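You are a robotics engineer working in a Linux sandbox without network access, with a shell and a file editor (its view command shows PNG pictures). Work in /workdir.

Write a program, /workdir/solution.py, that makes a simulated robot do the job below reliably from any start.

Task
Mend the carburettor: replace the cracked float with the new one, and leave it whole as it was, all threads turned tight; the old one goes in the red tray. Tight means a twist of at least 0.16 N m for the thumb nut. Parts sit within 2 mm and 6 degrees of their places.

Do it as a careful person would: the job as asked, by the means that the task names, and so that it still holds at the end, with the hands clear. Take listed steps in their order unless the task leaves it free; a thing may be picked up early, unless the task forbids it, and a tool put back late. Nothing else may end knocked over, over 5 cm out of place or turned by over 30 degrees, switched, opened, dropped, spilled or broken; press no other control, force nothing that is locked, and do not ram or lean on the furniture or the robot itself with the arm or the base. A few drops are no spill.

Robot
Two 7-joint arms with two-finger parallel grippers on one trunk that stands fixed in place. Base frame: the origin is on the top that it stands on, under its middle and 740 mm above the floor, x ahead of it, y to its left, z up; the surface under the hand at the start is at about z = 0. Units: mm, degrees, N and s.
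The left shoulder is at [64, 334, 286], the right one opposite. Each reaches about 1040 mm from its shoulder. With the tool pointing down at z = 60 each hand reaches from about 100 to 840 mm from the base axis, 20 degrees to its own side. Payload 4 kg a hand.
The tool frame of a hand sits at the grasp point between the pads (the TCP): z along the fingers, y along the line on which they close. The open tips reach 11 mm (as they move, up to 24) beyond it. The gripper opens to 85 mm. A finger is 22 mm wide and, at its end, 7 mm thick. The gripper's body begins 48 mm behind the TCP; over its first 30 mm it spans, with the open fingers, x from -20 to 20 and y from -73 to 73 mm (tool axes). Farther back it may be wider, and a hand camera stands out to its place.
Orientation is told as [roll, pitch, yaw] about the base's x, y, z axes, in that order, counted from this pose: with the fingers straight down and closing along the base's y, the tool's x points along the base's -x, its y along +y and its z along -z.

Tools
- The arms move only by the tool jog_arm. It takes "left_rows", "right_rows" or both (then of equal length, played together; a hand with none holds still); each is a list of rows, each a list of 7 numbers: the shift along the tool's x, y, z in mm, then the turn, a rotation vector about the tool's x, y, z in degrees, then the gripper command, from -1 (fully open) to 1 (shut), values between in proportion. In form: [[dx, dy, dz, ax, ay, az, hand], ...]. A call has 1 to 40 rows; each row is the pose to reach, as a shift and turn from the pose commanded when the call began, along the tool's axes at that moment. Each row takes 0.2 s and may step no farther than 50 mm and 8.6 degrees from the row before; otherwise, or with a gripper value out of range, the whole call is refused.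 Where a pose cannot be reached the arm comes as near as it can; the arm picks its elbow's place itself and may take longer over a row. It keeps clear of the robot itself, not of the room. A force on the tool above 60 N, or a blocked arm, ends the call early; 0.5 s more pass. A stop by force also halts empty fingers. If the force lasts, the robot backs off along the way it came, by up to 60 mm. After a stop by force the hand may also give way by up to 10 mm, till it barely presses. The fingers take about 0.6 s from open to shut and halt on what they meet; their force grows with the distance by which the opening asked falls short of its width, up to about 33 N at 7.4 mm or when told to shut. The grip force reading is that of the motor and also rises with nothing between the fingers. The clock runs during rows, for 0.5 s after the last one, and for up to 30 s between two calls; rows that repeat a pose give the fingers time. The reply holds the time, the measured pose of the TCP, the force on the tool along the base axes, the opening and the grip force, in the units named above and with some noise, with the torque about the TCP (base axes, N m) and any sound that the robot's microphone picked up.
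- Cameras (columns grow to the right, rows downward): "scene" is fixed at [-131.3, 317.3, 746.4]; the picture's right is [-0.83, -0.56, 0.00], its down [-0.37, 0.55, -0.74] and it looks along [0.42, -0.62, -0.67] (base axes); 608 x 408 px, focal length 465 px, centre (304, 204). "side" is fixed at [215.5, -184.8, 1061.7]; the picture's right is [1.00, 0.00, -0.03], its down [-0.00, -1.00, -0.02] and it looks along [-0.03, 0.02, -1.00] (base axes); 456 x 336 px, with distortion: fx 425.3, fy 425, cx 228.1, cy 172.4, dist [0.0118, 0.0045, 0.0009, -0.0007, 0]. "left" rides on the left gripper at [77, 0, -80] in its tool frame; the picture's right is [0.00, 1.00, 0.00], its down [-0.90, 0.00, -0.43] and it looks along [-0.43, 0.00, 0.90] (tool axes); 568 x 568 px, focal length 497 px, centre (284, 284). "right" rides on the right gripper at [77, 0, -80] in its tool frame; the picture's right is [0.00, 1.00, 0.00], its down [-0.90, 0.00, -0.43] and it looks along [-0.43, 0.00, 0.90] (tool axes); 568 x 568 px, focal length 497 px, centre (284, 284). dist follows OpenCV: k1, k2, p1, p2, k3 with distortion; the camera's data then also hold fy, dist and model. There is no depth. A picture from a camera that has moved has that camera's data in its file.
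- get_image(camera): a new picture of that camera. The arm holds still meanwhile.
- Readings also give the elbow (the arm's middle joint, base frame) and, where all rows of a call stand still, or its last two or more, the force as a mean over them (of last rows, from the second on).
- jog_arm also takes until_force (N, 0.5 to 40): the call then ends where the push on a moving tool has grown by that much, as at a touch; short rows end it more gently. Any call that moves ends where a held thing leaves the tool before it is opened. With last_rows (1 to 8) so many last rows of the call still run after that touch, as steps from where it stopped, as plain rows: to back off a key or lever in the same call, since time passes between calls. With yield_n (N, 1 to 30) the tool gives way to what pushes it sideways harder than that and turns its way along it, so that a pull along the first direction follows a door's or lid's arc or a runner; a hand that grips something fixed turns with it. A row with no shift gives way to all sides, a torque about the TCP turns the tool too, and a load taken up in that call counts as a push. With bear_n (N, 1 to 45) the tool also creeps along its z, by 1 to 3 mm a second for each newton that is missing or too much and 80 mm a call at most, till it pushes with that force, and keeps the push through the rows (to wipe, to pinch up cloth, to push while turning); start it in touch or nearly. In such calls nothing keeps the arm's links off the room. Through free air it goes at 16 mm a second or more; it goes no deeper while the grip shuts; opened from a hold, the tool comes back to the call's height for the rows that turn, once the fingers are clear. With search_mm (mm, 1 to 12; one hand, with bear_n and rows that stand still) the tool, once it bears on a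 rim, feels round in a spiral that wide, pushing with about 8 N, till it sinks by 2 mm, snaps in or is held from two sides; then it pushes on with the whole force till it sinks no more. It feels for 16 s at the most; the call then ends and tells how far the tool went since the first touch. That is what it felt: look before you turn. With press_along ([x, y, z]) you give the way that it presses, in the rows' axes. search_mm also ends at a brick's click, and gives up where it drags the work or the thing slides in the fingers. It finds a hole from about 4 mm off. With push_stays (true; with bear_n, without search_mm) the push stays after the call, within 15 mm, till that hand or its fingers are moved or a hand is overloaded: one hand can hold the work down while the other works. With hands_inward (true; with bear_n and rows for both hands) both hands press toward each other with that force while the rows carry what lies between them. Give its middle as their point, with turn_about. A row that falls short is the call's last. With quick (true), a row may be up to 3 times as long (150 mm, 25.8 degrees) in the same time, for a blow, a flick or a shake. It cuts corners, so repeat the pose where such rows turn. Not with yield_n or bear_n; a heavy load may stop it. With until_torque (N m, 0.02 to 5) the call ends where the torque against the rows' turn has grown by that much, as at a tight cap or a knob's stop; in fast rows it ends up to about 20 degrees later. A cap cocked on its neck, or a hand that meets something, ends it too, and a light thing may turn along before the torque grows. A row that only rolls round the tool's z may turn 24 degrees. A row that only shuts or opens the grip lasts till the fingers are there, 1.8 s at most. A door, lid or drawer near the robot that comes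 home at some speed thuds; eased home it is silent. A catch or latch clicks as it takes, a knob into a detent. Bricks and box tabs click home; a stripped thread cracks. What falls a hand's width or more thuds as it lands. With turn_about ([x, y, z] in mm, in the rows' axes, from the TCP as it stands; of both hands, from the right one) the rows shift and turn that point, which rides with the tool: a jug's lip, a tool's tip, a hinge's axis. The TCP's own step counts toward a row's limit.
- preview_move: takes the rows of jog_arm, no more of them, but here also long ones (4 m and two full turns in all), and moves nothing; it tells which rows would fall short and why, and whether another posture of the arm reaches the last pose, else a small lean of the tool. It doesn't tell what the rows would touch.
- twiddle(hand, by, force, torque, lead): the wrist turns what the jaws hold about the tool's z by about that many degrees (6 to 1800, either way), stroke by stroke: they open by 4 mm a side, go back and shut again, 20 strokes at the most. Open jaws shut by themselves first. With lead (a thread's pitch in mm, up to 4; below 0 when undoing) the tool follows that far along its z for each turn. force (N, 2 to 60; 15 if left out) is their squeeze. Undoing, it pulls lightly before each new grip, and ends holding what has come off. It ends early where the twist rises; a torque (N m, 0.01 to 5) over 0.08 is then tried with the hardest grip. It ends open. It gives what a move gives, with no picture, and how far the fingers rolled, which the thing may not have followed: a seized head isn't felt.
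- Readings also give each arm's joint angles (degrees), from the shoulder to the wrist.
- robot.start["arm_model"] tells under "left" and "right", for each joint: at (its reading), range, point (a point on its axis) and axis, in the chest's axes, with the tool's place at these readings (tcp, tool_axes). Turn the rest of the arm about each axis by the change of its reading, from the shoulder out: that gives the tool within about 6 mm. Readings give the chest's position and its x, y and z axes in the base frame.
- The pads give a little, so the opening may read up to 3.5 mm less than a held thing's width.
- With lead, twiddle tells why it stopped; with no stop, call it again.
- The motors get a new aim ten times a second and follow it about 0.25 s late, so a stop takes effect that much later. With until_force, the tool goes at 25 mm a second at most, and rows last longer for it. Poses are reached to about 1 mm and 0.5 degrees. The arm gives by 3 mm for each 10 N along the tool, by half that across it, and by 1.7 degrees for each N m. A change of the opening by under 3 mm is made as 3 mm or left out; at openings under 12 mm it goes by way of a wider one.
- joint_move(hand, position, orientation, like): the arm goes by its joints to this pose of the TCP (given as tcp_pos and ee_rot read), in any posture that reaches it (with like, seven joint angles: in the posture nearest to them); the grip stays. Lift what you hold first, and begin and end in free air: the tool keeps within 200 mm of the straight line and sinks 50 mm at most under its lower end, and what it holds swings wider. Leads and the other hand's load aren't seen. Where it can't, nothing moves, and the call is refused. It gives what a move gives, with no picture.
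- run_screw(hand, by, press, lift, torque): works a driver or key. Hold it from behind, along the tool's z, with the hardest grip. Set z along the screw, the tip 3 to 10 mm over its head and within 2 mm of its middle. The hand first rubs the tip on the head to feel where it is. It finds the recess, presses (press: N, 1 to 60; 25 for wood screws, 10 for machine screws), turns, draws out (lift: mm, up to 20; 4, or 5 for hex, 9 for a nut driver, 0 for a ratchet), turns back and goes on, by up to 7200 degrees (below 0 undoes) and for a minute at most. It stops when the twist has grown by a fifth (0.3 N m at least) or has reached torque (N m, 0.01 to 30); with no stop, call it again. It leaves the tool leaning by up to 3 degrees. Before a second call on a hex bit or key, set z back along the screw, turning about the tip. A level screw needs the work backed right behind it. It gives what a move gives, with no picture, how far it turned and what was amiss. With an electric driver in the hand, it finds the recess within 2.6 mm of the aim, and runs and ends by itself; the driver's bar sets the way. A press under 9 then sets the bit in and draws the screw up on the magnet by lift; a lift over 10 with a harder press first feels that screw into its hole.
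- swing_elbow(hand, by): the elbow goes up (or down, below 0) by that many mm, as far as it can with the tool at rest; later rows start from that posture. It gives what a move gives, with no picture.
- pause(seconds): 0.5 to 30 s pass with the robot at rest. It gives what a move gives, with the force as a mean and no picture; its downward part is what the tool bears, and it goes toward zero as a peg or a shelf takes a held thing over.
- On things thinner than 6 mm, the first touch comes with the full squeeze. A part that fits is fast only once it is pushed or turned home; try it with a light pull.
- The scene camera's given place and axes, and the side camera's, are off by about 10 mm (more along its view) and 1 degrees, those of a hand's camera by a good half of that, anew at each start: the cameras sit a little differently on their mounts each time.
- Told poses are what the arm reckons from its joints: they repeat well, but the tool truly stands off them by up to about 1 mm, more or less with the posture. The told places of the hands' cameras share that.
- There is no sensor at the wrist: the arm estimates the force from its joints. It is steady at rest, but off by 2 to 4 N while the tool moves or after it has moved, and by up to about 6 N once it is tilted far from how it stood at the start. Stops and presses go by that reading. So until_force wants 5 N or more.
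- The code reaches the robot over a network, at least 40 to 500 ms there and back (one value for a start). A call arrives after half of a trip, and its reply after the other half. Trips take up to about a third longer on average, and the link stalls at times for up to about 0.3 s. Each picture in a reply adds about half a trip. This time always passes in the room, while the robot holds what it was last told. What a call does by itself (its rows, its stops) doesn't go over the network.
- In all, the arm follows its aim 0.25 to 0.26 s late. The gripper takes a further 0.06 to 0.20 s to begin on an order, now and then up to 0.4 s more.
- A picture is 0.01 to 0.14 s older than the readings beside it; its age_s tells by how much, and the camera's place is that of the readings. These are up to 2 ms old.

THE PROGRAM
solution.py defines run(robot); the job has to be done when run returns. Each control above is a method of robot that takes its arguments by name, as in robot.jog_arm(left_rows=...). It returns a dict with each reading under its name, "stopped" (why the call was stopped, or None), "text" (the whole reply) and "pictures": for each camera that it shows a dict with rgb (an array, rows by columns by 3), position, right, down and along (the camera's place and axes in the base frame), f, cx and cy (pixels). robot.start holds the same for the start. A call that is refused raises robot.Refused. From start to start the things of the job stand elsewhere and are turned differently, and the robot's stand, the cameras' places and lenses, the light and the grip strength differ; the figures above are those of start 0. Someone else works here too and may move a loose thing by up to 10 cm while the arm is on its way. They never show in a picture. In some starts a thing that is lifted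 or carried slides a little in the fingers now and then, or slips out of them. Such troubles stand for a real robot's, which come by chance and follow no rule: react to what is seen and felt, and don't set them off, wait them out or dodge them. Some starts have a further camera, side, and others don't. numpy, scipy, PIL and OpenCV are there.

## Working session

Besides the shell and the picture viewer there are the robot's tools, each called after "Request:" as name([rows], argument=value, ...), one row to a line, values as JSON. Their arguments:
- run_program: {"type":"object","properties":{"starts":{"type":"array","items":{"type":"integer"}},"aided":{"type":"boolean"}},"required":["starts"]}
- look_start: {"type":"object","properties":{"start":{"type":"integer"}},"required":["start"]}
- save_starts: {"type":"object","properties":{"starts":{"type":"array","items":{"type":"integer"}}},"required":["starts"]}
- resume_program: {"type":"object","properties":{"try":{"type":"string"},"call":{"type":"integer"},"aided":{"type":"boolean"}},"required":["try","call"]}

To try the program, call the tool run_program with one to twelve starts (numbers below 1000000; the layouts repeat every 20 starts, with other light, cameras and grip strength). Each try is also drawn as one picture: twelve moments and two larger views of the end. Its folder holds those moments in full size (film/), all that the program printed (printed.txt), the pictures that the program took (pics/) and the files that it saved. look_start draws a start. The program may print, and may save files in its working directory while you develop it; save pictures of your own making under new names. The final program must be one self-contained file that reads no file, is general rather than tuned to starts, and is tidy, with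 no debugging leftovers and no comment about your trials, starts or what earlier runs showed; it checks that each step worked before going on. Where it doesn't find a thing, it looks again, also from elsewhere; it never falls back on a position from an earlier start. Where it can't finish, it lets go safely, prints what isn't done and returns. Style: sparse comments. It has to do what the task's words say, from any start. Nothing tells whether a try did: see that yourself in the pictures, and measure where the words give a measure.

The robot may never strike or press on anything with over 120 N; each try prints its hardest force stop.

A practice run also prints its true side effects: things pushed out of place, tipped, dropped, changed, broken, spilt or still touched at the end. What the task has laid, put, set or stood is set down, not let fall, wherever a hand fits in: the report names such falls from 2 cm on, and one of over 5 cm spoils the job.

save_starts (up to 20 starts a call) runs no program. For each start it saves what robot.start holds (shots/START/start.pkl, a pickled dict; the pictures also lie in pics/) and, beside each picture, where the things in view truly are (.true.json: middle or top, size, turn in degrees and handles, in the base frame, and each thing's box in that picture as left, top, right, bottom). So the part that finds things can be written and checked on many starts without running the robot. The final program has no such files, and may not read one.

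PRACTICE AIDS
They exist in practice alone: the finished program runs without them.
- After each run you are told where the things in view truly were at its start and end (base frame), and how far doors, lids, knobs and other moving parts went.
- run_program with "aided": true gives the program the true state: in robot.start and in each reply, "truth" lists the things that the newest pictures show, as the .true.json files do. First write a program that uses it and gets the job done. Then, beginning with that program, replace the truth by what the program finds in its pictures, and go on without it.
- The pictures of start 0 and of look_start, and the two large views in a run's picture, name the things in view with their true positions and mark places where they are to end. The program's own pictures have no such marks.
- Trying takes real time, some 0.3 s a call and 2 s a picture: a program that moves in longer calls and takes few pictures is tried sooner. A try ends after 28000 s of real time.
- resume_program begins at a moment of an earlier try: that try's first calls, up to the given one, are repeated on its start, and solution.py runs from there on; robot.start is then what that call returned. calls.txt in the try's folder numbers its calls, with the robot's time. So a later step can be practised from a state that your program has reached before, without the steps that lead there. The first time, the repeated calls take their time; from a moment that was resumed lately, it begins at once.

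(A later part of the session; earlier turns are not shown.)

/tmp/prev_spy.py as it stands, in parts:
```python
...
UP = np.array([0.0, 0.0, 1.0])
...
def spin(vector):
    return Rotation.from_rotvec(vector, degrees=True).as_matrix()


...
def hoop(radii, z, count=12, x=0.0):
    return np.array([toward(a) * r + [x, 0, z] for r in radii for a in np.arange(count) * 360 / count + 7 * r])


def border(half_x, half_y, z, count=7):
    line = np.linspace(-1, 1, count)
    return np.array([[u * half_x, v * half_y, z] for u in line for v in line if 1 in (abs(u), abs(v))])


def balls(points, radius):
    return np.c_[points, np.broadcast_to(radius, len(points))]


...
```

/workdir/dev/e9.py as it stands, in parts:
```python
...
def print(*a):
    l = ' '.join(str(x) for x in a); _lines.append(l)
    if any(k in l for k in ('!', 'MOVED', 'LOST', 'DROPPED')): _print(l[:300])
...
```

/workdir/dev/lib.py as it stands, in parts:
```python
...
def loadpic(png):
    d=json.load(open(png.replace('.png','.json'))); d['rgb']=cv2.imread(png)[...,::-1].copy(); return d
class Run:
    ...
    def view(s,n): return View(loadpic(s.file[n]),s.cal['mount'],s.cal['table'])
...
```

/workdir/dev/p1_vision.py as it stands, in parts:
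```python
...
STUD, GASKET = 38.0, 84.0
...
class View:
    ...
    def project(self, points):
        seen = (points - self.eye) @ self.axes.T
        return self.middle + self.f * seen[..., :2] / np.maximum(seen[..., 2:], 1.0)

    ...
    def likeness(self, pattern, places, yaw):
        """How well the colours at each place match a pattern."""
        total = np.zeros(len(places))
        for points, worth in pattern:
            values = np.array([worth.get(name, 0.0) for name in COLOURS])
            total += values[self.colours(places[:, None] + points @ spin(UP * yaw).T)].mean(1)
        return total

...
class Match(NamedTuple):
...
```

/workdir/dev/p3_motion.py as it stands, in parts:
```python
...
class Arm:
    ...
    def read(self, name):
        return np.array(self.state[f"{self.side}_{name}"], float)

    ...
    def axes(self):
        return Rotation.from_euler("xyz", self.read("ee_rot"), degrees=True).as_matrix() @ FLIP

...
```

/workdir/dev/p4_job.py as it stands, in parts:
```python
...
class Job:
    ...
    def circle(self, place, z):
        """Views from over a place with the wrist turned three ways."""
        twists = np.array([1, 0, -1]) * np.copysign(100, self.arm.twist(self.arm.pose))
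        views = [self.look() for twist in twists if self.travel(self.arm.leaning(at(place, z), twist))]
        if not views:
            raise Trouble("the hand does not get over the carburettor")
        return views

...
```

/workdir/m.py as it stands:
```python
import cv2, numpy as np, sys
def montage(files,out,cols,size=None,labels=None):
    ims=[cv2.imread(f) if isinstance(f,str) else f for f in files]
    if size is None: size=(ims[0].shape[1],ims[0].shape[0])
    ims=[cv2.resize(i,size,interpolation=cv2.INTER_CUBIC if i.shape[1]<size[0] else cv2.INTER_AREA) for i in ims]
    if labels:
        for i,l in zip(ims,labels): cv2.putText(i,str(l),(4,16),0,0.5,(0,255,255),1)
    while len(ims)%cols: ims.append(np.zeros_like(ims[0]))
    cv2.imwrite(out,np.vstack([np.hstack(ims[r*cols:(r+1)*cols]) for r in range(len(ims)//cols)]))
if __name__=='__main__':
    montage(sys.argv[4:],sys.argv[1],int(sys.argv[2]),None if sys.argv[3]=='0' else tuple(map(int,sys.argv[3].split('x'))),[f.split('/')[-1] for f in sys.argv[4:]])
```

```bash
cd /workdir; for f in p0_head p1_vision p2_room p3_motion p4_job; do diff dev/old/v44/$f.py dev/$f.py; done; cat dev/spy.py dev/drill3.py dev/inject.py dev/ed.py /tmp/n.sh /tmp/pick.py
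```

```text
5a6
> PLATE = (61.0, 46.0, 8.0)  # half its length and width, and its height
43,46d43
<     def alike(self, a, b):
<         shift = self.middle(a.top, a.axes) - self.middle(b.top, b.axes)
<         return np.linalg.norm(shift) < 8 and abs(a.axes[:, 2] @ b.axes[:, 2]) > 0.9
< 
272c269
<         """The best fit among the ways in which the part can lie at about this point, or lean on something there."""
---
>         """The best fits among the ways in which the part can lie at about this point, or lean on something there."""
277c274,275
<             rolls, hang = ((0, 45, 90, 135), 30 * (foot[2] > 50)) if kind is COVER else ((0,), 0)
---
>             rolls = (0, 45, 90, 135) if kind is COVER else (0,)
>             hang = foot[2] if foot[2] < 50 else 30 * (kind is COVER)
286c284,290
<         return max(rated, key=lambda fit: fit.support)
---
>         return sorted(rated, key=lambda fit: -fit.support)
> 
>     def bears_out(self, kind, fit):
>         """The support in this view for a fit from another."""
>         sideways = self.axes[:2]
>         fit = self.locate(kind, fit.top, fit.axes, lattice(3, 0.6, *sideways), sideways @ FREE)
>         return fit.support - self.doubt(kind, fit)
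6a7,10
> CARB_POSTS = (  # mirrored in x and y; the first two only shroud the rest from above
>     (0, 0, 72, 8, np.inf), (0, 0, 55, 86, np.inf), (0, 0, 8, 114, 0), (STUD, 0, 5, 131, 80), (51, 37, 5, 12, 0),
>     (0, 0, 20, 80, 0), (24, 13, 8, 36, 0), (27, 0, 8, 36, 0), (0, 22, 11, 64, 42), (0, 33, 11, 64, 42),
>     (0, 0, 30, 86, 79), (33, 0, 13, 86, 79), (46, 6, 5, 69, 65))
23,24c27,28
<     def level(self, z):
<         return self._replace(p=at(self.p, z))
---
>     def level(self, z, way=UP):
>         return self.shifted(way * (z - self.p[2]) / way[2])
64c68
<     """What stands on the table, as upright posts (x, y, radius, height), the leaning leaflet and the table's edge."""
---
>     """What stands on the table: upright posts (x, y, radius, top, underside), the leaflet and the table's edge."""
68c72
<         self.fixtures = [(0, 0, 65, 250), (0, 0, 45, 1200), *((x, y, 55, 330) for x, y, _ in shoulders)]
---
>         self.fixtures = [(0, 0, 65, 250, 0), (0, 0, 45, 1200, 0), *((x, y, 55, 330, 0) for x, y, _ in shoulders)]
70c74
<         self.parts, self.tray, self.leaflet, self.idle_arm = parts, None, None, None
---
>         self.parts, self.carb, self.tray, self.leaflet, self.idle_arm = parts, None, None, None, None
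85c89,103
<     def gap(self, points, without=None):
---
>     def add_carburettor(self, carb):
>         self.carb = carb
>         for x, y, *size in CARB_POSTS:
>             for u, v in itertools.product({x, -x}, {y, -y}):
>                 self.fixtures.append((*(carb.place + spin(UP * carb.yaw) @ [u, v, 0])[:2], *size))
> 
>     def off_plate(self, points):
>         return np.max(abs((points - self.carb.place) @ spin(UP * self.carb.yaw)) - PLATE, -1)
> 
>     def grounded(self, places):
>         """The places, raised where they are on the carburettor's plate."""
>         return places + np.outer(self.off_plate(places) < 0, UP * PLATE[2])
> 
>     def gap(self, points, without=None, under=False):
>         """How far the points keep from things. What overhangs counts down to the table, unless reached under."""
89,91c107,114
<             posts += [(x, y, 9, TRAY[2]) for x, y, _ in walls]
<         x, y, radius, height = np.transpose(posts)
<         gaps = np.maximum(np.hypot(points[:, :1] - x, points[:, 1:2] - y) - radius, points[:, 2:] - height).min(1)
---
>             posts += [(x, y, 9, TRAY[2], 0) for x, y, _ in walls]
>         x, y, radius, top, underside = np.transpose(posts)
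>         gaps = np.maximum(np.hypot(points[:, :1] - x, points[:, 1:2] - y) - radius, points[:, 2:] - top)
>         if under:
>             gaps = np.maximum(gaps, underside - points[:, 2:])
>             if without.foot[2] < 0.7 * PLATE[2]:
>                 gaps = np.c_[gaps, self.off_plate(points)]
>         gaps = gaps.min(1)
101c124
<     def clearances(self, body, without=None):
---
>     def clearances(self, body, without=None, under=False):
104c127
<         return np.minimum(self.gap(body[:, :3], without), idle) - body[:, 3]
---
>         return np.minimum(self.gap(body[:, :3], without, under), idle) - body[:, 3]
106c129
<     def leeways(self, body, without=None):
---
>     def leeways(self, body, without=None, under=False):
108c131
<         return np.minimum(self.clearances(body, without), self.inside(body) - body[:, 3])
---
>         return np.minimum(self.clearances(body, without, under), self.inside(body) - body[:, 3])
141,143c141,143
<     def feel(self, z, force):
<         """Go straight up or down to z; False if a touch holds the tool back."""
<         goal, (line, axes) = self.pose.level(z), self.aim
---
>     def feel(self, z, force, way=UP):
>         """Go straight up or down to z, or on a slant; False if a touch holds the tool back."""
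>         goal, (line, axes) = self.pose.level(z, way), self.aim
149c149
<                 self.move(goal.level(self.p[2]))
---
>                 self.move(goal.level(self.p[2], way))
151c151
<             self.aim, self.pose = (at(line, self.p[2]), axes), goal.level(self.p[2])
---
>             self.aim, self.pose = (Pose(line, 0).level(self.p[2], way).p, axes), goal.level(self.p[2], way)
91c91,92
<         kind, height = self.kind, self.top[2] + np.max(self.kind.shell @ self.axes[2]) + 4
---
>         kind, foot = self.kind, self.foot
>         span = self.top[2] + np.max(kind.shell @ self.axes[2]) + 4, foot[2]
93,94c94,95
<             return [(*(self.top + self.axes[:, 0] * x)[:2], radius, height) for radius, _, _, x in kind.barrels]
<         return [(*self.foot[:2], kind.extent, height)]
---
>             return [(*(self.top + self.axes[:, 0] * x)[:2], radius, *span) for radius, _, _, x in kind.barrels]
>         return [(*foot[:2], kind.extent, *span)]
166c167
<     def roomiest(self, spot, target, hand, worth=None, part=None, line=None, needed=3):
---
>     def roomiest(self, spot, target, hand, worth=None, part=None, line=None, needed=3, under=False):
176c177
<                 gaps = self.room.leeways(arm.body(pose, hand), part)
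---
>                 gaps = self.room.leeways(arm.body(pose, hand), part, under)
319d319
<             room.fixtures.append((*top[:2], 5, 131))
324c324
<         room.fixtures += [(*self.carb[:2], radius, height) for radius, height in ((72, 8), (55, 86), (8, 114))]
---
>         room.add_carburettor(carb)
355a356
>                 around = self.room.grounded(self.room.open_places(place + lattice(270, 3.5)))
357c358
<                     found += match([view], pattern, self.room.open_places(place + lattice(270, 3.5)), yaws, 4)
---
>                     found += match([view], pattern, around, yaws, 4)
376,377c377,387
<         """The part at this place, if it is plain in one view or alike in views from two sides; else None."""
<         likely, headings = [], []
---
>         """The part at this place, if it is plain in one view or borne out by views from two sides; else None."""
>         middle, views, headings, likely = place + UP * kind.height / 2, [], [], []
> 
>         def worth(pose):
>             sight = middle - np.outer((45, 70, 95, 120), pose.axes @ self.arm.gaze)
>             return 2 * min(self.room.gap(sight).min(), 0) - 40 * sum(abs(wrap(pose.heading - h)) < 70 for h in headings)
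> 
>         def joint(fit, own):
>             seconded = max((view.bears_out(kind, fit) for view in views if view is not own), default=0)
>             return fit._replace(support=(fit.support + seconded) / 2)
> 
379,380c389
<             view = self.look_at(place + UP * kind.height / 2, max(220, 9 * kind.extent),
<                                 lambda q: -40 * sum(abs(wrap(q.heading - other)) < 70 for other in headings))
---
>             view = self.look_at(middle, max(220, 9 * kind.extent), worth)
382a392
>             views.append(view)
385,391c395,398
<             fit = view.recognise(kind, place)
<             alike = [other for other in likely if kind.alike(fit, other)]
<             if fit.support > 0.8 or fit.support > 0.52 and alike:
<                 return max([fit, *alike], key=lambda f: f.support)
<             if fit.support > 0.52:
<                 likely.append(fit)
<             elif fit.support < 0.35 and not likely:
---
>             fits = view.recognise(kind, place)
>             if fits[0].support > 0.8:
>                 return fits[0]
>             if fits[0].support < 0.35 and not likely:
392a400,403
>             likely += [(fit, view) for fit in fits[:4] if fit.support > 0.45]
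>             best = max(itertools.starmap(joint, likely), key=lambda fit: fit.support, default=None)
>             if best and best.support > 0.59:
>                 return best
483a495,497
>         hand, under = hand_balls(0), apart(foot, self.carb) < 66 and foot[2] < 50
>         if under:
>             hand = np.vstack([hand, hand - [0, 0, 2 * HOVER, 0]])
486c500,503
<             return room.leeways(balls(np.linspace(foot, foot + stroke, 9), 0), part)
---
>             return room.leeways(balls(np.linspace(foot, foot + stroke, 9), 0), part, under)
> 
>         def worth(pose):
>             return 5 * np.minimum(room.leeways(arm.body(pose.shifted(stroke), hand), part, under), 0).sum()
493c510
<             start, depth, stroke = foot - way * behind, -7, way * (40 + kind.extent - kind.radius)
---
>             start, stroke = foot - way * behind, way * (40 + kind.extent - kind.radius)
495,496c512
<             depth = 2 * (kind.middle(part.top, part.axes) - foot)[2]
<             start, stroke = foot + UP * depth, way * 35
---
>             start, stroke = 2 * kind.middle(part.top, part.axes) - foot, way * 35
498c514,515
<         pose = self.roomiest(TIPS, start, hand_balls(0), part=part, needed=min(-5, room.gap(start[None], part)[0] - 20))
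---
>         needed = min(-5, room.gap(start[None], part, under)[0] - 20)
>         pose = self.roomiest(TIPS, start, hand, worth, part, None, needed, under)
500,502c517,520
<             hover = self.headroom(pose, part) + UP * kind.radius
<             if self.travel(pose.shifted(hover)):
<                 arm.feel(pose.p[2] - depth, 6)
---
>             hover = -2 * HOVER * pose.axes[:, 2] if under else self.headroom(pose, part) + UP * kind.radius
>             if self.travel(pose.shifted(hover + UP * 7)):
>                 if arm.feel(pose.p[2] + 7, 6, hover) and not free:
>                     arm.feel(pose.p[2] - (start - foot)[2], 6)
505c523
<                 arm.move(arm.pose.level(pose.p[2] + hover[2]))
---
>                 arm.move(arm.pose.level(pose.p[2] + hover[2], hover))


import pickle as _pickle, time as _time, traceback as _tb
_lines = []; _print = print; _S = {}
np.set_printoptions(precision=1, suppress=True, linewidth=220)
def note(*a, loud=False):
    spy = _S['spy']; l = f"{len(spy.log):4d} {spy.last['t']:6.1f} " + '  ' * _S.get('depth', 0) + ' '.join(str(x) for x in a); _lines.append(l)
    if loud:
        _S['loud'] = _S.get('loud', 0) + 1
        if _S['loud'] <= 9: _print(' '.join(l.split())[:150])
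def extra(o):
    known = ('left_', 'right_', 'chest', 't:', 'right joints allow', 'left joints allow', 'stops so far')
    return ' | '.join(l for l in o['text'].split('\n') if l and not l.startswith(known))
class Spy:
    def __init__(s, robot):
        s._r = robot; s.start = robot.start; s.Refused = robot.Refused; s.log = []; s.last = robot.start; s.tag = ''; s.truth = robot.start.get('truth'); s.hook = None
    def __getattr__(s, name):
        def f(**kw):
            if s.hook: kw = s.hook(name, kw) or kw
            o = getattr(s._r, name)(**kw)
            if name not in ('get_image', 'preview_move'): s.last = o
            if o.get('truth') is not None: s.truth = o['truth']
            s.log.append(dict(n=len(s.log) + 1, call=name, kw=kw, tag=s.tag, out={k: v for k, v in o.items() if k != 'pictures'}))
            x = extra(o)
            if name != 'get_image' and x and 'as much as was asked' not in x: note('!', name, x[:400], loud=(name != 'twiddle' or 'rose to the torque' not in x) and ('thud' not in x or not _S.get('armed')))
            return o
        return f
_TN = {'first nut': 'thumb nut', 'second nut': 'thumb nut', 'cover': 'float chamber cover'}
def _true(part, near=None):
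    c = [t for t in _S['spy'].truth or [] if t['name'] == _TN.get(part.name, part.name) and 'centre' in t]
    near = part.top if near is None else near
    if not c or near is None: return ''
    t = min(c, key=lambda t: apart(t['centre'], near)); return f"true {t['centre']} yaw {t['yaw']} tilt {t['tilt']}"
def _tilt(axes): return np.degrees(np.arccos(np.clip(axes[2, 2], -1, 1)))
def _fmt(x):
    if isinstance(x, Part): return x.name
    if isinstance(x, Kind): return 'kind'
    if isinstance(x, View): return 'view'
    if isinstance(x, Pose): return f'P{x.p} h{x.heading:.0f} l{np.linalg.norm(x.lean):.0f} p{x.pitch:.0f}'
    if isinstance(x, Fit): return f'F{x.top} t{_tilt(x.axes):.0f} s{x.support:.2f}'
    if isinstance(x, Match): return f'M{x.place} y{x.yaw:.0f} s{x.score:.2f}'
    if isinstance(x, float): return f'{x:.1f}'
    if isinstance(x, list): return f'[{len(x)}]'
    if callable(x): return x.__name__
    return str(x)
_fits = []
_refine = View.refine
def _spy_refine(s, kind, top, axes, freedoms):
    f = _refine(s, kind, top, axes, freedoms); _fits.append(f)
    _S['refs'].append(dict(n=len(_S['spy'].log), kind=[k for k in ('NUT', 'COVER', 'RING', 'NEW_FLOAT', 'OLD_FLOAT') if globals()[k] is kind][0], tag=_S['spy'].tag, top=f.top, axes=f.axes, support=f.support, dof=len(freedoms)))
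    return f
View.refine = _spy_refine
_recognise = View.recognise
def _spy_recognise(s, kind, foot):
    f = _recognise(s, kind, foot); note(". recognise", foot, _fmt(f[0])); return f
View.recognise = _spy_recognise
def _wrap(cls, name, enter=False):
    g = getattr(cls, name)
    def f(s, *a, **kw):
        spy = _S['spy']; args = ' '.join(_fmt(x) for x in a); old = spy.tag
        if cls is Job: spy.tag = old + '/' + name; _S['job'] = s
        if enter: note('>', name, args); _S['depth'] = _S.get('depth', 0) + 1
        k = len(_fits)
        try: r = g(s, *a, **kw)
        except Exception as e:
            if enter: _S['depth'] -= 1
            note('x', name, args, repr(e), loud=False)
            if not isinstance(e, (Trouble, Slipped)) and not _S.get('tb'): _S['tb'] = 1; _print(_tb.format_exc()[-1200:])
            raise
        finally: spy.tag = old
        if enter: _S['depth'] -= 1
        arm = s if cls is Arm else s.arm; more = ''
        if name in ('measure', 'gauge'): more = f"top {a[0].top} yaw {bearing(a[0].axes[:, 0]):.1f} s{max(x.support for x in _fits[k:]):.2f} {_true(a[0])}"
        if name == 'find': more = f"top {a[0].top} tilt {_tilt(a[0].axes):.0f} line {a[0].line} {_true(a[0])}"
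        if name == 'in_hand':
            exp = arm.p + arm.axes @ a[0].hold[0]; fr, fl = _fits[-2:]
            more = f"free {(fr.top - exp) @ arm.axes} pitch {turn_of(fr.axes @ (arm.axes @ a[0].hold[1]).T) @ arm.axes[:, 1]:.1f} s{fr.support:.2f} flat {(fl.top - exp) @ arm.axes} s{fl.support:.2f} off {a[0].hold[0]} {_true(a[0], exp)}"
        if name == 'see_tray': more = f"{_fmt(s.room.tray)} true {[(t['centre'], t['yaw']) for t in spy.truth or [] if t['name'] == 'red tray' and 'centre' in t][:1]}"
        if name == 'chart':
            more = f"mount {s.mount} carb {s.carb} shift {s.scene_shift} leaflet {_fmt(s.room.leaflet)} bare {len(s.room.bare)} {arm.side} tray {_fmt(s.room.tray)} new {s.new.top}"
            _S['cal'] = dict(mount=s.mount, table=s.table, shift=s.scene_shift, side=arm.side, bare=s.room.bare, leaflet=tuple(s.room.leaflet or ()), carb=tuple(a[0]))
        if cls is Arm or name == 'travel': more = f"at {arm.p} err {arm.p - arm.pose.p} tw {arm.twist(arm.pose):.0f} w {arm.width} F {arm.read('wrist_force')} g {arm.read('finger_force')} J {np.round(arm.read('joint angles')).astype(int)}"
        bad = r is False and name in ('measure', 'gauge', 'take', 'shut', 'see_tray', 'set_down', 'calibrate', 'start_thread', 'leave_seated', 'in_tray') or name == 'in_hand' and r is None
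        note('<' if enter else '.', name, args, '->', _fmt(r), more, loud=bad and not _S.get('armed') or name in ('find', 'dislodge') and not _S.get('armed'))
        return r
    setattr(cls, name, f)
Job._chart = Job.chart
for _n in ('feel', 'settle', 'shut', 'straighten'): _wrap(Arm, _n)
for _n in ('travel', 'measure', 'gauge', 'in_hand', 'see_tray', 'start_thread', 'leave_seated', 'in_tray', 'set_down', 'chart'): _wrap(Job, _n)
for _n in ('survey', 'find_carburettor', 'calibrate', 'bring', 'take', 'find', 'dislodge', 'find_tray', 'lay_aside', 'lay_in_tray', 'fit', 'tighten', 'withdraw'): _wrap(Job, _n, True)
_run = run
def _hook(spy): return None
def run(robot):
    spy = _S['spy'] = Spy(robot); _S['refs'] = []; spy.hook = _hook(spy); t0 = _time.process_time()
    try: _run(spy)
    except Exception: _print(_tb.format_exc()[-1500:])
    finally:
        _print('calls', len(spy.log), 't', spy.last['t'], 'cpu', round(_time.process_time() - t0))
        _pickle.dump(dict(start={k: v for k, v in spy.start.items() if k != 'pictures'}, log=spy.log, refs=_S['refs'], cal=_S.get('cal')), open('log.pkl', 'wb')); open('notes.txt', 'w').write('\n'.join(_lines) + '\n')
def _steps(job):
    spy = _S['spy']; rng = np.random.default_rng(int(abs(spy.start['pictures']['scene']['position'][0]) * 100)); res = []; lost = set()
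    def where(part):
        out = None
        for k in range(2):
            if k: job.overlook(job.carb)
            else: spy.get_image(camera='scene')
            c = [t for t in spy.truth or [] if t['name'] == _TN.get(part.name, part.name) and 'centre' in t and t['centre'][2] < 75
                 and not any(o is not part and o.kind is part.kind and o.top is not None and apart(o.top, t['centre']) < 10 for o in job.room.parts)]
            if c: return min(c, key=lambda t: apart(t['centre'], job.carb))
    def local(t): return (np.array(t['centre']) - job.carb) @ spin(UP * job.room.carb.yaw)
    def push(part, t):
        arm, R, l = job.arm, spin(UP * job.room.carb.yaw), local(t); way = R @ [-np.sign(l[0]), -0.1 * np.sign(l[1]), 0]
        part.stand(at(t['centre'], 8 + part.kind.height)); stroke = way * (abs(l[0]) + 5 - rng.uniform(-4, 10)); hand = hand_balls(0); hand = np.vstack([hand, hand - [0, 0, 90, 0]])
        worth = lambda q: 5 * np.minimum(job.room.leeways(arm.body(q.shifted(stroke), hand), part, True), 0).sum()
        arm.open_to(0.0); pose = job.roomiest(TIPS, at(t['centre'], 8) - way * (part.kind.radius + 13), hand, worth, part, None, -8, True)
        if pose:
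            hover = -90 * pose.axes[:, 2]
            if job.travel(pose.shifted(hover + UP * 5)):
                arm.feel(pose.p[2] + 5, 6, hover); arm.move(arm.pose.shifted(stroke), step=4, until_force=12); arm.move(arm.pose.level(pose.p[2] + hover[2], hover))
        arm.open_to(part.kind.opening); part.top = None
    def drop(part):
        arm, R = job.arm, spin(UP * job.room.carb.yaw); big = part.kind.radius - 11
        l = np.array([rng.uniform(28, 46) + big * 0.8, rng.uniform(29, 38) + big * .5, 0]) * [*rng.choice([-1, 1], 2), 0]
        if rng.random() < .25: l = np.array([(46 + big) * np.sign(l[0]), rng.uniform(-25, 25), 0])
        for z in (22, 32, 45, 60, 80, 100, 130):
            pose = job.roomiest(PADS, job.carb + R @ l + UP * z, hand_balls(part.kind.opening), part=part, needed=-4)
            if pose and job.travel(pose.shifted(UP * 60)) and arm.feel(pose.p[2], 10): break
        arm.open_to(part.kind.opening); arm.rest(); job.held, part.top = None, None; arm.move(arm.pose.level(200))
        t = where(part)
        if t and big < 5 and 14 < abs(local(t)[0]) < 48 and 27 < abs(local(t)[1]) < 43 and rng.random() < .75: push(part, t); t = where(part)
        _S['case'] = f"{part.name.split()[-1]}@{len(spy.log)}" + (f"({','.join(str(int(v)) for v in local(t))} t{t['tilt']})" if t else '(?)'); note('CASE', _S['case'])
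        return True
    def do(part, put):
        if part in lost: return
        n, case = len(spy.log), _S.pop('case', None); job.refused = []
        def put2(p):
            if case: res.append(f'{case}+{len(spy.log) - n}')
            return put(p)
        try: job.bring(part, put2)
        except Trouble as e:
            lost.add(part); res.append(f'{case} FAILED {e}'); note('FAILED', part.name, e); job.withdraw(); job.held = None
    def arm(): _S['armed'] = True
    def trial(part, k):
        for _ in range(k): yield part.name, partial(do, part, drop)
        yield part.name, partial(do, part, job.lay_aside)
    yield 'survey', job.survey
    yield 'arm', arm
    yield from trial(job.nuts[0], 4)
    if rng.random() < .5: yield from trial(job.new, 2)
    else:
        for p in (job.nuts[1], job.cover): yield p.name, partial(do, p, job.lay_aside)
        yield from trial(job.ring, 3)
    yield 'sum', lambda: _print('; '.join(res))
Job.steps = _steps
_Q, _MAX = {'first nut': .2, 'second nut': .2, 'cover': .35, 'baffle ring': .25, 'cracked float': .3, 'new float': .3}, 4
def _hook(spy):
    rng = np.random.default_rng(int(abs(spy.start['pictures']['scene']['position'][0]) * 100)); done = []
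    def hook(name, kw):
        job = _S.get('job')
        if not (name == 'jog_arm' and job and job.held and job.arm.load and spy.tag.endswith('/travel') and len(done) < _MAX): return None
        key = job.arm.side + '_rows'; rows = kw[key]
        if len(rows) < 5 or rng.random() > _Q[job.held.name] * (0.4 if job.held.name in done else 1): return None
        k = int(rng.integers(2, len(rows) - 1)); rows = [list(r) for r in rows[:k + 2]]
        for r in rows[k:]: r[6] = max(-1.0, 1 - (job.arm.width + 9) / 42.5)
        done.append(job.held.name); o = spy._r.jog_arm(**{key: (rows + [rows[-1]] * 2)[-40:]}); note('INJECT drop', job.held.name, o[job.arm.side + '_tcp_pos'], loud=True)
        return {key: [[0, 0, 0, 0, 0, 0, 1.0]]}
    return hook
H,V,R,M,J=(f'/workdir/dev/{n}.py' for n in ('p0_head','p1_vision','p2_room','p3_motion','p4_job'))
def sub(f,a,b):
    s=open(f).read(); assert s.count(a)==1,(f,a,s.count(a)); open(f,'w').write(s.replace(a,b))
def between(f,a,b,new):
    s=open(f).read(); i=s.index(a); j=s.index(b,i); open(f,'w').write(s[:i]+new+s[j:])
#!/bin/bash
# n.sh run from to [width]
awk -v a=$2 -v b=$3 '$1>=a && $1<=b' /workdir/runs/$1/notes.txt | grep -v "\. settle\|stops so far: [0-9]*$" | sed -E 's/^ *([0-9]+) +[0-9.]+ +/\1 /; s/ err \[[^]]*\]//; s/ g [0-9.]+ J/ J/; s/right hand out of reach, approached as far as the arm can: //; s/ +/ /g; s/\[ /[/g' | cut -c1-${4:-170}
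exec(open('/workdir/dev/lib.py').read())
T=[]
for a in sys.argv[1:]:
    r,*ns=a.split(':'); R=Run('runs/'+r)
    for n in ns:
        n=min(R.file,key=lambda k:abs(k-int(n))); im=cv2.resize(np.clip(cv2.imread(R.file[n])*1.3,0,255).astype(np.uint8),(450,450)); cv2.putText(im,f'{r[-2:]}:{n}',(3,14),0,.5,(0,255,255),1); T.append(im)
while len(T)%4: T.append(0*T[0])
cv2.imwrite('/tmp/x.png',np.vstack([np.hstack(T[i:i+4]) for i in range(0,len(T),4)]))
```

```bash
cd /workdir; cat dev/audit.py dev/sheet.py dev/lib.py dev/sim.py; python dev/audit.py $(cd runs; ls -d 044_*)
```

```text
import sys,glob,json,os,cv2,numpy as np
rings=[];searches=[]
for r in sys.argv[1:]:
    fs=sorted((f for f in glob.glob(f'runs/{r}/pics/*.png') if not os.path.basename(f).startswith('000')),key=lambda f:int(os.path.basename(f).split('_')[0]))
    ns=[int(l.split()[0]) for l in open(f'runs/{r}/calls.txt') if 'get_image' in l]
    assert len(ns)==len(fs),(len(ns),len(fs))
    P=[(n,f,np.array(json.load(open(f[:-4]+'.json'))['position'])) for n,f in zip(ns,fs)]
    k0=[i for i,p in enumerate(P) if 'scene' in p[1]][2]
    hand=[p for p in P[k0+1:] if 'scene' not in p[1]]
    def tile(p):
        im=cv2.resize(cv2.imread(p[1]),(300,300)); cv2.putText(im,f'{r[-3:]}:{p[0]}',(5,18),0,.6,(0,255,255),2); return im
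    c=[b for a,b in zip(hand,hand[1:]) if abs(b[2][2]-234.5)<4 and abs(a[2][2]-238)<4 and b[0]-a[0]>6 and 250<b[0]]
    rings.append(tile(c[0]) if c else np.zeros((300,300,3),np.uint8))
    hi=[i for i,p in enumerate(hand) if p[2][2]>345 and hand[i-1][2][2]<=345]
    print(r,'ring looks',[p[0] for p in c][:4],'wide looks',[hand[i][0] for i in hi])
    for i in hi: searches.append(np.hstack([tile(hand[j]) for j in (i-3,i-2,i-1,i,i+1)]))
while len(rings)%5: rings.append(0*rings[0])
cv2.imwrite('/tmp/x.png',np.vstack([np.hstack(rings[i:i+5]) for i in range(0,len(rings),5)]))
if searches: cv2.imwrite('/tmp/y.png',np.vstack(searches))
import sys,glob,json,os,cv2,numpy as np
T=[]
for a in sys.argv[1:]:
    r,lo,hi=a.split(':')
    fs=sorted((f for f in glob.glob(f'runs/{r}/pics/*.png') if not os.path.basename(f).startswith('000')),key=lambda f:int(os.path.basename(f).split('_')[0]))
    ns=[int(l.split()[0]) for l in open(f'runs/{r}/calls.txt') if 'get_image' in l]
    for n,f in zip(ns,fs):
        if int(lo)<=n<=int(hi):
            im=cv2.resize(cv2.imread(f),(190,190)); cv2.putText(im,f'{r[-3:]}:{n}',(3,14),0,.5,(0,255,255),1); T.append(im)
while len(T)%10: T.append(0*T[0])
cv2.imwrite('/tmp/x.png',np.vstack([np.hstack(T[i:i+10]) for i in range(0,len(T),10)]))
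import sys; sys.path[:0]=['/workdir','/workdir/dev']
import pickle, glob, json, os
exec(''.join(open(f'/workdir/dev/{f}.py').read() for f in ('p0_head','p1_vision','p2_room','p3_motion','p4_job')))
from m import montage
np.set_printoptions(precision=2,suppress=True,linewidth=220)
KINDS={k:globals()[k] for k in ('NUT','COVER','RING','NEW_FLOAT','OLD_FLOAT')}
def loadpic(png):
    d=json.load(open(png.replace('.png','.json'))); d['rgb']=cv2.imread(png)[...,::-1].copy(); return d
class Run:
        s.path=path; s.D=pickle.load(open(f'{path}/log.pkl','rb')); s.cal=s.D.get('cal')
        files=sorted((f for f in glob.glob(f'{path}/pics/*.png') if not os.path.basename(f).startswith('000')),key=lambda f:int(os.path.basename(f).split('_')[0]))
        ns=[e['n'] for e in s.D['log'] if e['call']=='get_image']; s.file=dict(zip(ns,files))
    def view(s,n): return View(loadpic(s.file[n]),s.cal['mount'],s.cal['table'])
    def best(s,kind,tags=('measure',)):
        out={}
        for r in s.D['refs']:
            if r['kind']==kind and r['tag'].split('/')[-1] in tags and r['n'] in s.file and (r['n'] not in out or r['support']>out[r['n']]['support']): out[r['n']]=r
        return list(out.values())
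def overlay(v,kind,top,axes,half=None,size=420):
    pts,_=kind.outline(top,axes,v.eye); px=v.project(top+pts@axes.T); c=(px.max(0)+px.min(0))/2; half=half or np.ptp(px,axis=0).max()/2*1.3
    k=size/2/half; M=np.array([[k,0,size/2-k*c[0]],[0,k,size/2-k*c[1]]])
    im=cv2.warpAffine(np.clip(v.rgb[...,::-1],0,255).astype(np.uint8),M,(size,size),flags=cv2.INTER_CUBIC)
    for p in px: cv2.circle(im,tuple(np.round((M@[*p,1])*8).astype(int)),7,(255,0,255),-1,cv2.LINE_AA,3)
    return im
exec(open('/workdir/dev/lib.py').read())
from layouts import layout, start
class Fake:
    Refused=RuntimeError
    def __init__(s,n): s.start=start(n%20)
def job_from(path):
    n=int(path.split('start')[-1]); R=Run(path); c=R.cal; J=Job(Fake(n)); J.arm=[a for a in J.arms if a.side==c['side']][0]
    J.room.leaflet=Match(*c['leaflet']); J.room.bare=c['bare']; J.room.edges=ConvexHull(np.vstack([J.room.bare,J.room.stand])[:,:2]).equations
    carb=Match(*c['carb']); J.room.map=lambda v:None
    T=layout(n%20)
    import builtins
    g=globals(); keep=g['match'],g['sharpen']
    g['match']=lambda *a,**k:[Match(np.zeros(3),0,0)]; g['sharpen']=lambda *a,**k:Match(np.zeros(3),0,0)
    J.chart(carb,[]); g['match'],g['sharpen']=keep
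    J.room.tray=Match(at(T['red tray']['centre'],0),T['red tray']['yaw'],1); J.new.top=at(T['new float']['centre'],18)
    idle=[a for a in J.arms if a is not J.arm][0]; rest=at(idle.shoulder+toward(np.sign(idle.shoulder[1])*5)*270,430)
    idle.state={**idle.state,idle.side+'_tcp_pos':rest,idle.side+'_elbow':at(idle.shoulder-[45,0,0],704),idle.side+'_ee_rot':[0,0,45*np.sign(rest[1])]}; idle.sync()
    J.room.idle_arm=np.vstack([idle.links(), idle.body(idle.pose, hand_balls(85))])
    return J
def draw(J,marks=(),name='x.png'):
    im=np.full((1000,1000,3),255,np.uint8); P=lambda p:(int(500-p[1]*.7),int(800-p[0]*.7))
    for p in J.room.bare: cv2.circle(im,P(p),2,(150,200,220),-1)
    G=np.array([400.,0,0])+lattice(700,5)
    for p in G[J.room.gap(G)<0]: cv2.circle(im,P(p),1,(90,90,90),-1)
    for p in G[abs(J.room.inside(G))<3]: cv2.circle(im,P(p),1,(0,0,255),-1)
    for p,c in marks: cv2.circle(im,P(p),3,c,-1)
    cv2.imwrite(name,im)
044_start220 ring looks [314] wide looks [462]
044_start221 ring looks [313] wide looks []
044_start222 ring looks [] wide looks []
044_start223 ring looks [315] wide looks []
044_start224 ring looks [326] wide looks [364]
044_start225 ring looks [] wide looks [113, 139, 160, 177, 189, 207, 227, 249, 260, 272, 294, 307]
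044_start226 ring looks [313] wide looks []
044_start227 ring looks [363] wide looks [203, 496]
044_start228 ring looks [333] wide looks [268]
044_start229 ring looks [334] wide looks []
```

View /tmp/x.png

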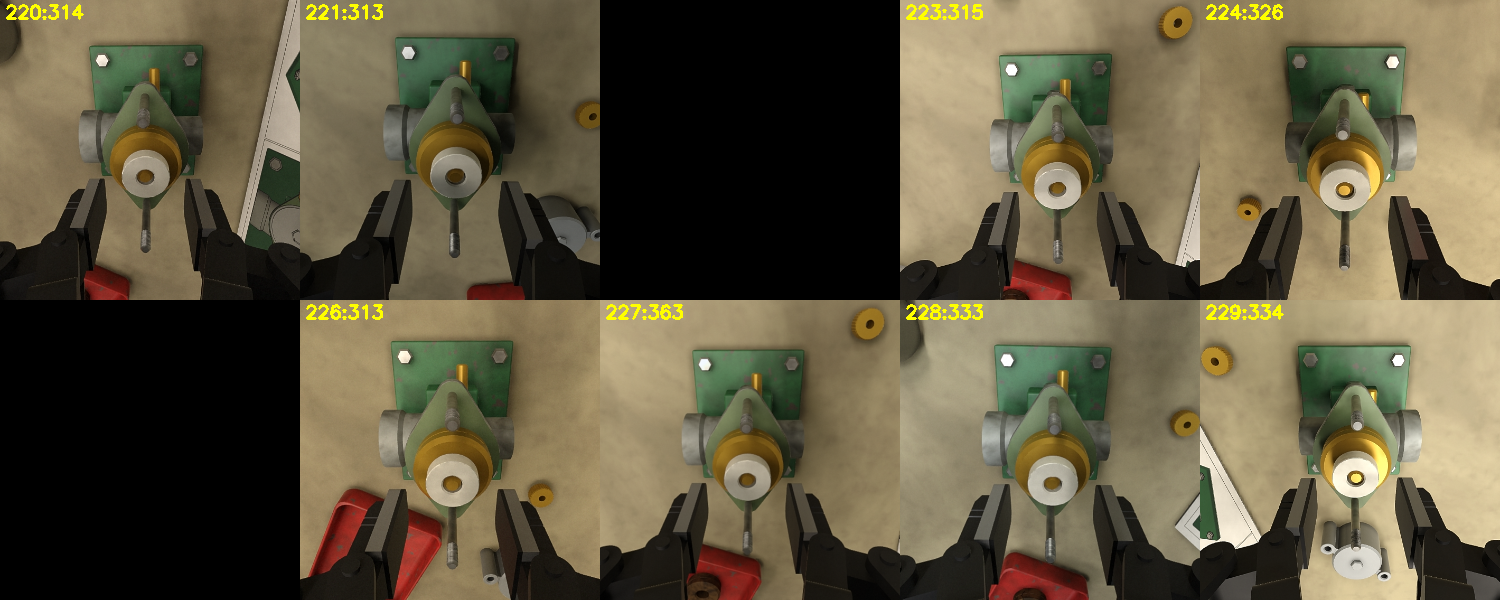

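```bash
cd /workdir; cat runs/044_start222/printed.txt; ls runs/044_start222; python dev/sheet.py 044_start222:280:380; cp /tmp/x.png /tmp/z.png; grep -c . runs/044_start222/calls.txt
```

```text
The float is replaced and both nuts are tight.
calls.txt
film
film.png
pics
printed.txt
solution.py
580
```

View /tmp/z.png

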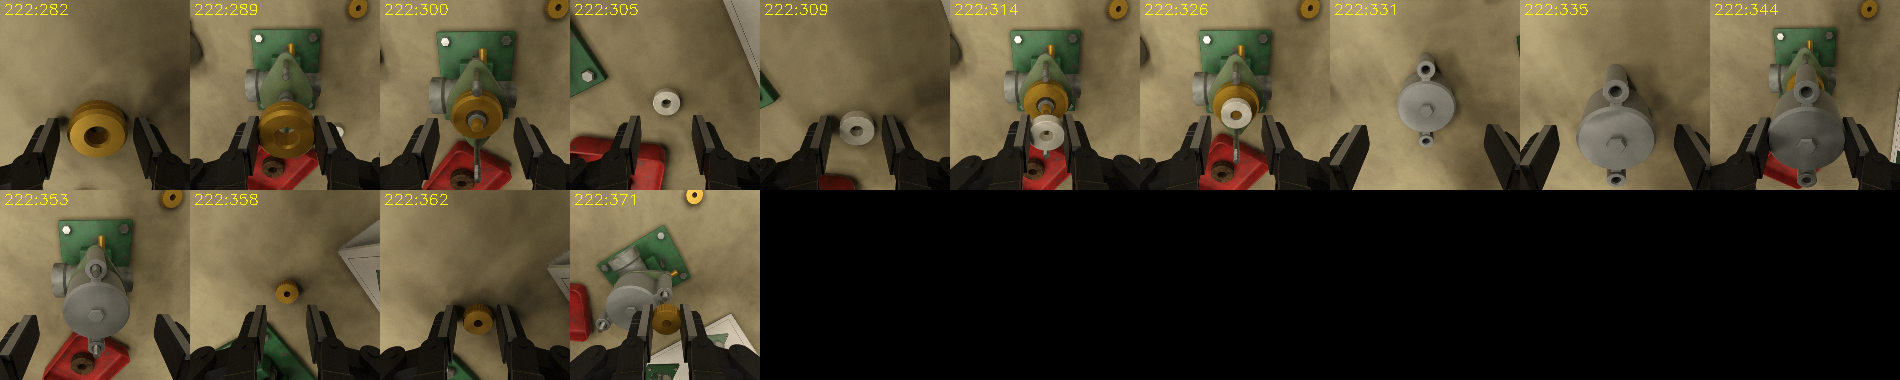

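```bash
cd /workdir; python dev/audit.py 044_start220 044_start224 044_start227 044_start228; cp dev/old/final_044.py solution.py
```

```text
044_start220 ring looks [314] wide looks [462]
044_start224 ring looks [326] wide looks [364]
044_start227 ring looks [363] wide looks [203, 496]
044_start228 ring looks [333] wide looks [268]
```

View /tmp/y.png

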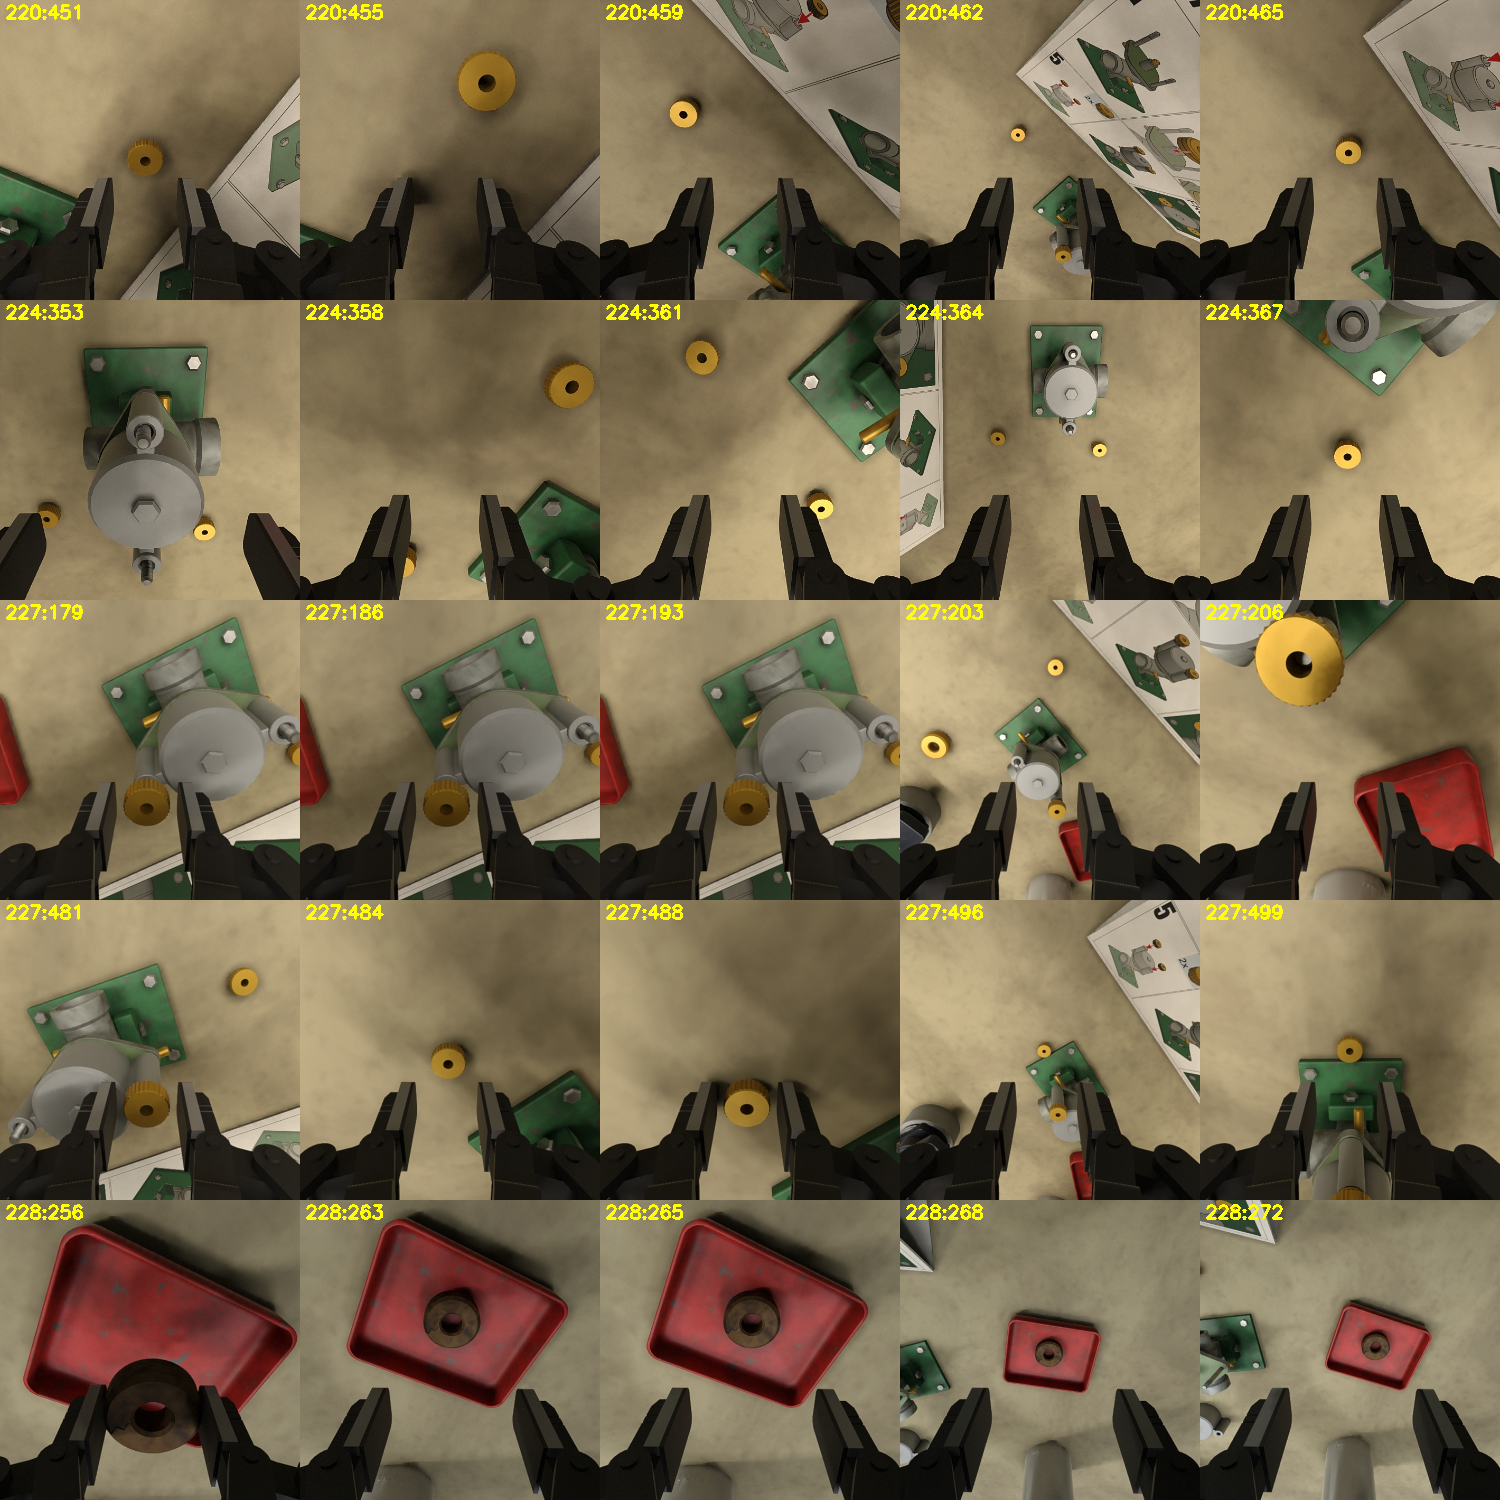

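```bash
cd /workdir; cat > dev/t_body.py <<'EOF'
exec(open('/workdir/dev/lib.py').read())
FLARE_PATTERN=[(np.array([[x,y,z] for x,z in ((-19,56),(19,56),(0,73)) for y in (41,44)]),{"white":1,"grey":1})]
def rim(r,y): return hoop([r],y)[:,[0,2,1]]+52*UP
CARB_BODY = np.vstack([
    balls(np.vstack([border(23,14,z,5) for z in (15,29)]),7.5), balls(border(51,37,7,2),5),
    balls(np.linspace([0,-27,52],[0,30,52],7),15.5), balls(np.vstack([rim(10,-35),rim(17,42)]),5.5),
    balls(np.linspace([-50,7.5,66.5],[50,-7.5,66.5],15),4.5),
    balls(np.vstack([hoop([24],z) for z in (87,100,113)]+[[[x,0,z] for x in (STUD,-STUD) for z in range(87,135,10)]]),8)])
T=[]
import collections
for r in sorted(glob.glob('runs/04[35]_*'))+sorted(glob.glob('runs/03[0-9]_*')):
    if not os.path.exists(r+'/log.pkl'): continue
    try: R=Run(r)
    except Exception: continue
    if not R.cal or 'carb' not in R.cal: continue
    c=Match(*R.cal['carb'])
    ns=[e['n'] for e in R.D['log'] if e['call']=='get_image' and e['kw']['camera']==R.cal['side'] and e['tag'].endswith(('find_carburettor','survey'))]
    ns=[n for n in ns if abs(R.D['log'][n-2]['out'][R.cal['side']+'_tcp_pos'][2]-310)<6][-3:]
    V=[R.view(n) for n in ns]
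    s=[np.mean([v.likeness(FLARE_PATTERN,c.place[None],c.yaw+k)[0] for v in V]) for k in (0,180)]
    print(r[5:],len(V),np.round(sorted(s),2),end=' | ')
    if '045' in r:
        yaw=c.yaw+180*int(np.argmax(s)); B=balls(c.place+CARB_BODY[:,:3]@spin(UP*yaw).T,CARB_BODY[:,3])
        ns=[e['n'] for e in R.D['log'] if e['call']=='get_image' and e['kw']['camera']==R.cal['side'] and e['tag'].endswith('find')]
        sl=sorted(ns,key=lambda n:loadpic(R.file[n])['along'][2])[::-1]
        for n in sl[:12:4]:
            v=R.view(n); im=np.clip(v.rgb[...,::-1]*1.3,0,255).astype(np.uint8).copy(); im0=im.copy()
            for b in B:
                p=v.project(b[:3]); d=(b[:3]-v.eye)@v.axes[2]; cv2.circle(im,tuple(int(x) for x in p),int(b[3]*v.f/d),(255,0,255),1)
            T.append(cv2.resize(cv2.addWeighted(im,.4,im0,.6,0),(480,480)))
while len(T)%4: T.append(0*T[0])
cv2.imwrite('/tmp/x.png',np.vstack([np.hstack(T[i:i+4]) for i in range(0,len(T),4)]))
EOF
time python dev/t_body.py
```

```text
043_start160 3 [0.17 0.28] | 043_start163 3 [0.11 0.17] | 043_start164 3 [0.22 0.39] | 043_start166 3 [0.   0.28] | 043_start169 3 [0.22 0.44] | 043_start171 3 [0.39 0.44] | 043_start174 3 [0.17 0.44] | 043_start179 3 [0.22 0.39] | 043_start194 3 [0.28 0.5 ] | 043_start214 3 [0.11 0.44] | 045_start3 3 [0.22 0.22] | Traceback (most recent call last):
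  File "/workdir/dev/t_body.py", line 29, in <module>
    p=v.project(b[:3]); d=(b[:3]-v.eye)@v.axes[2]; cv2.circle(im,tuple(int(x) for x in p),int(b[3]*v.f/d),(255,0,255),1)
                                                   ~~~~~~~~~~^^^^^^^^^^^^^^^^^^^^^^^^^^^^^^^^^^^^^^^^^^^^^^^^^^^^^^^^^^^
cv2.error: OpenCV(4.12.0) /io/opencv/modules/imgproc/src/drawing.cpp:1912: error: (-215:Assertion failed) radius >= 0 && thickness <= MAX_THICKNESS && 0 <= shift && shift <= XY_SHIFT in function 'circle'


real	0m4.529s
user	0m4.211s
sys	0m0.245s
```

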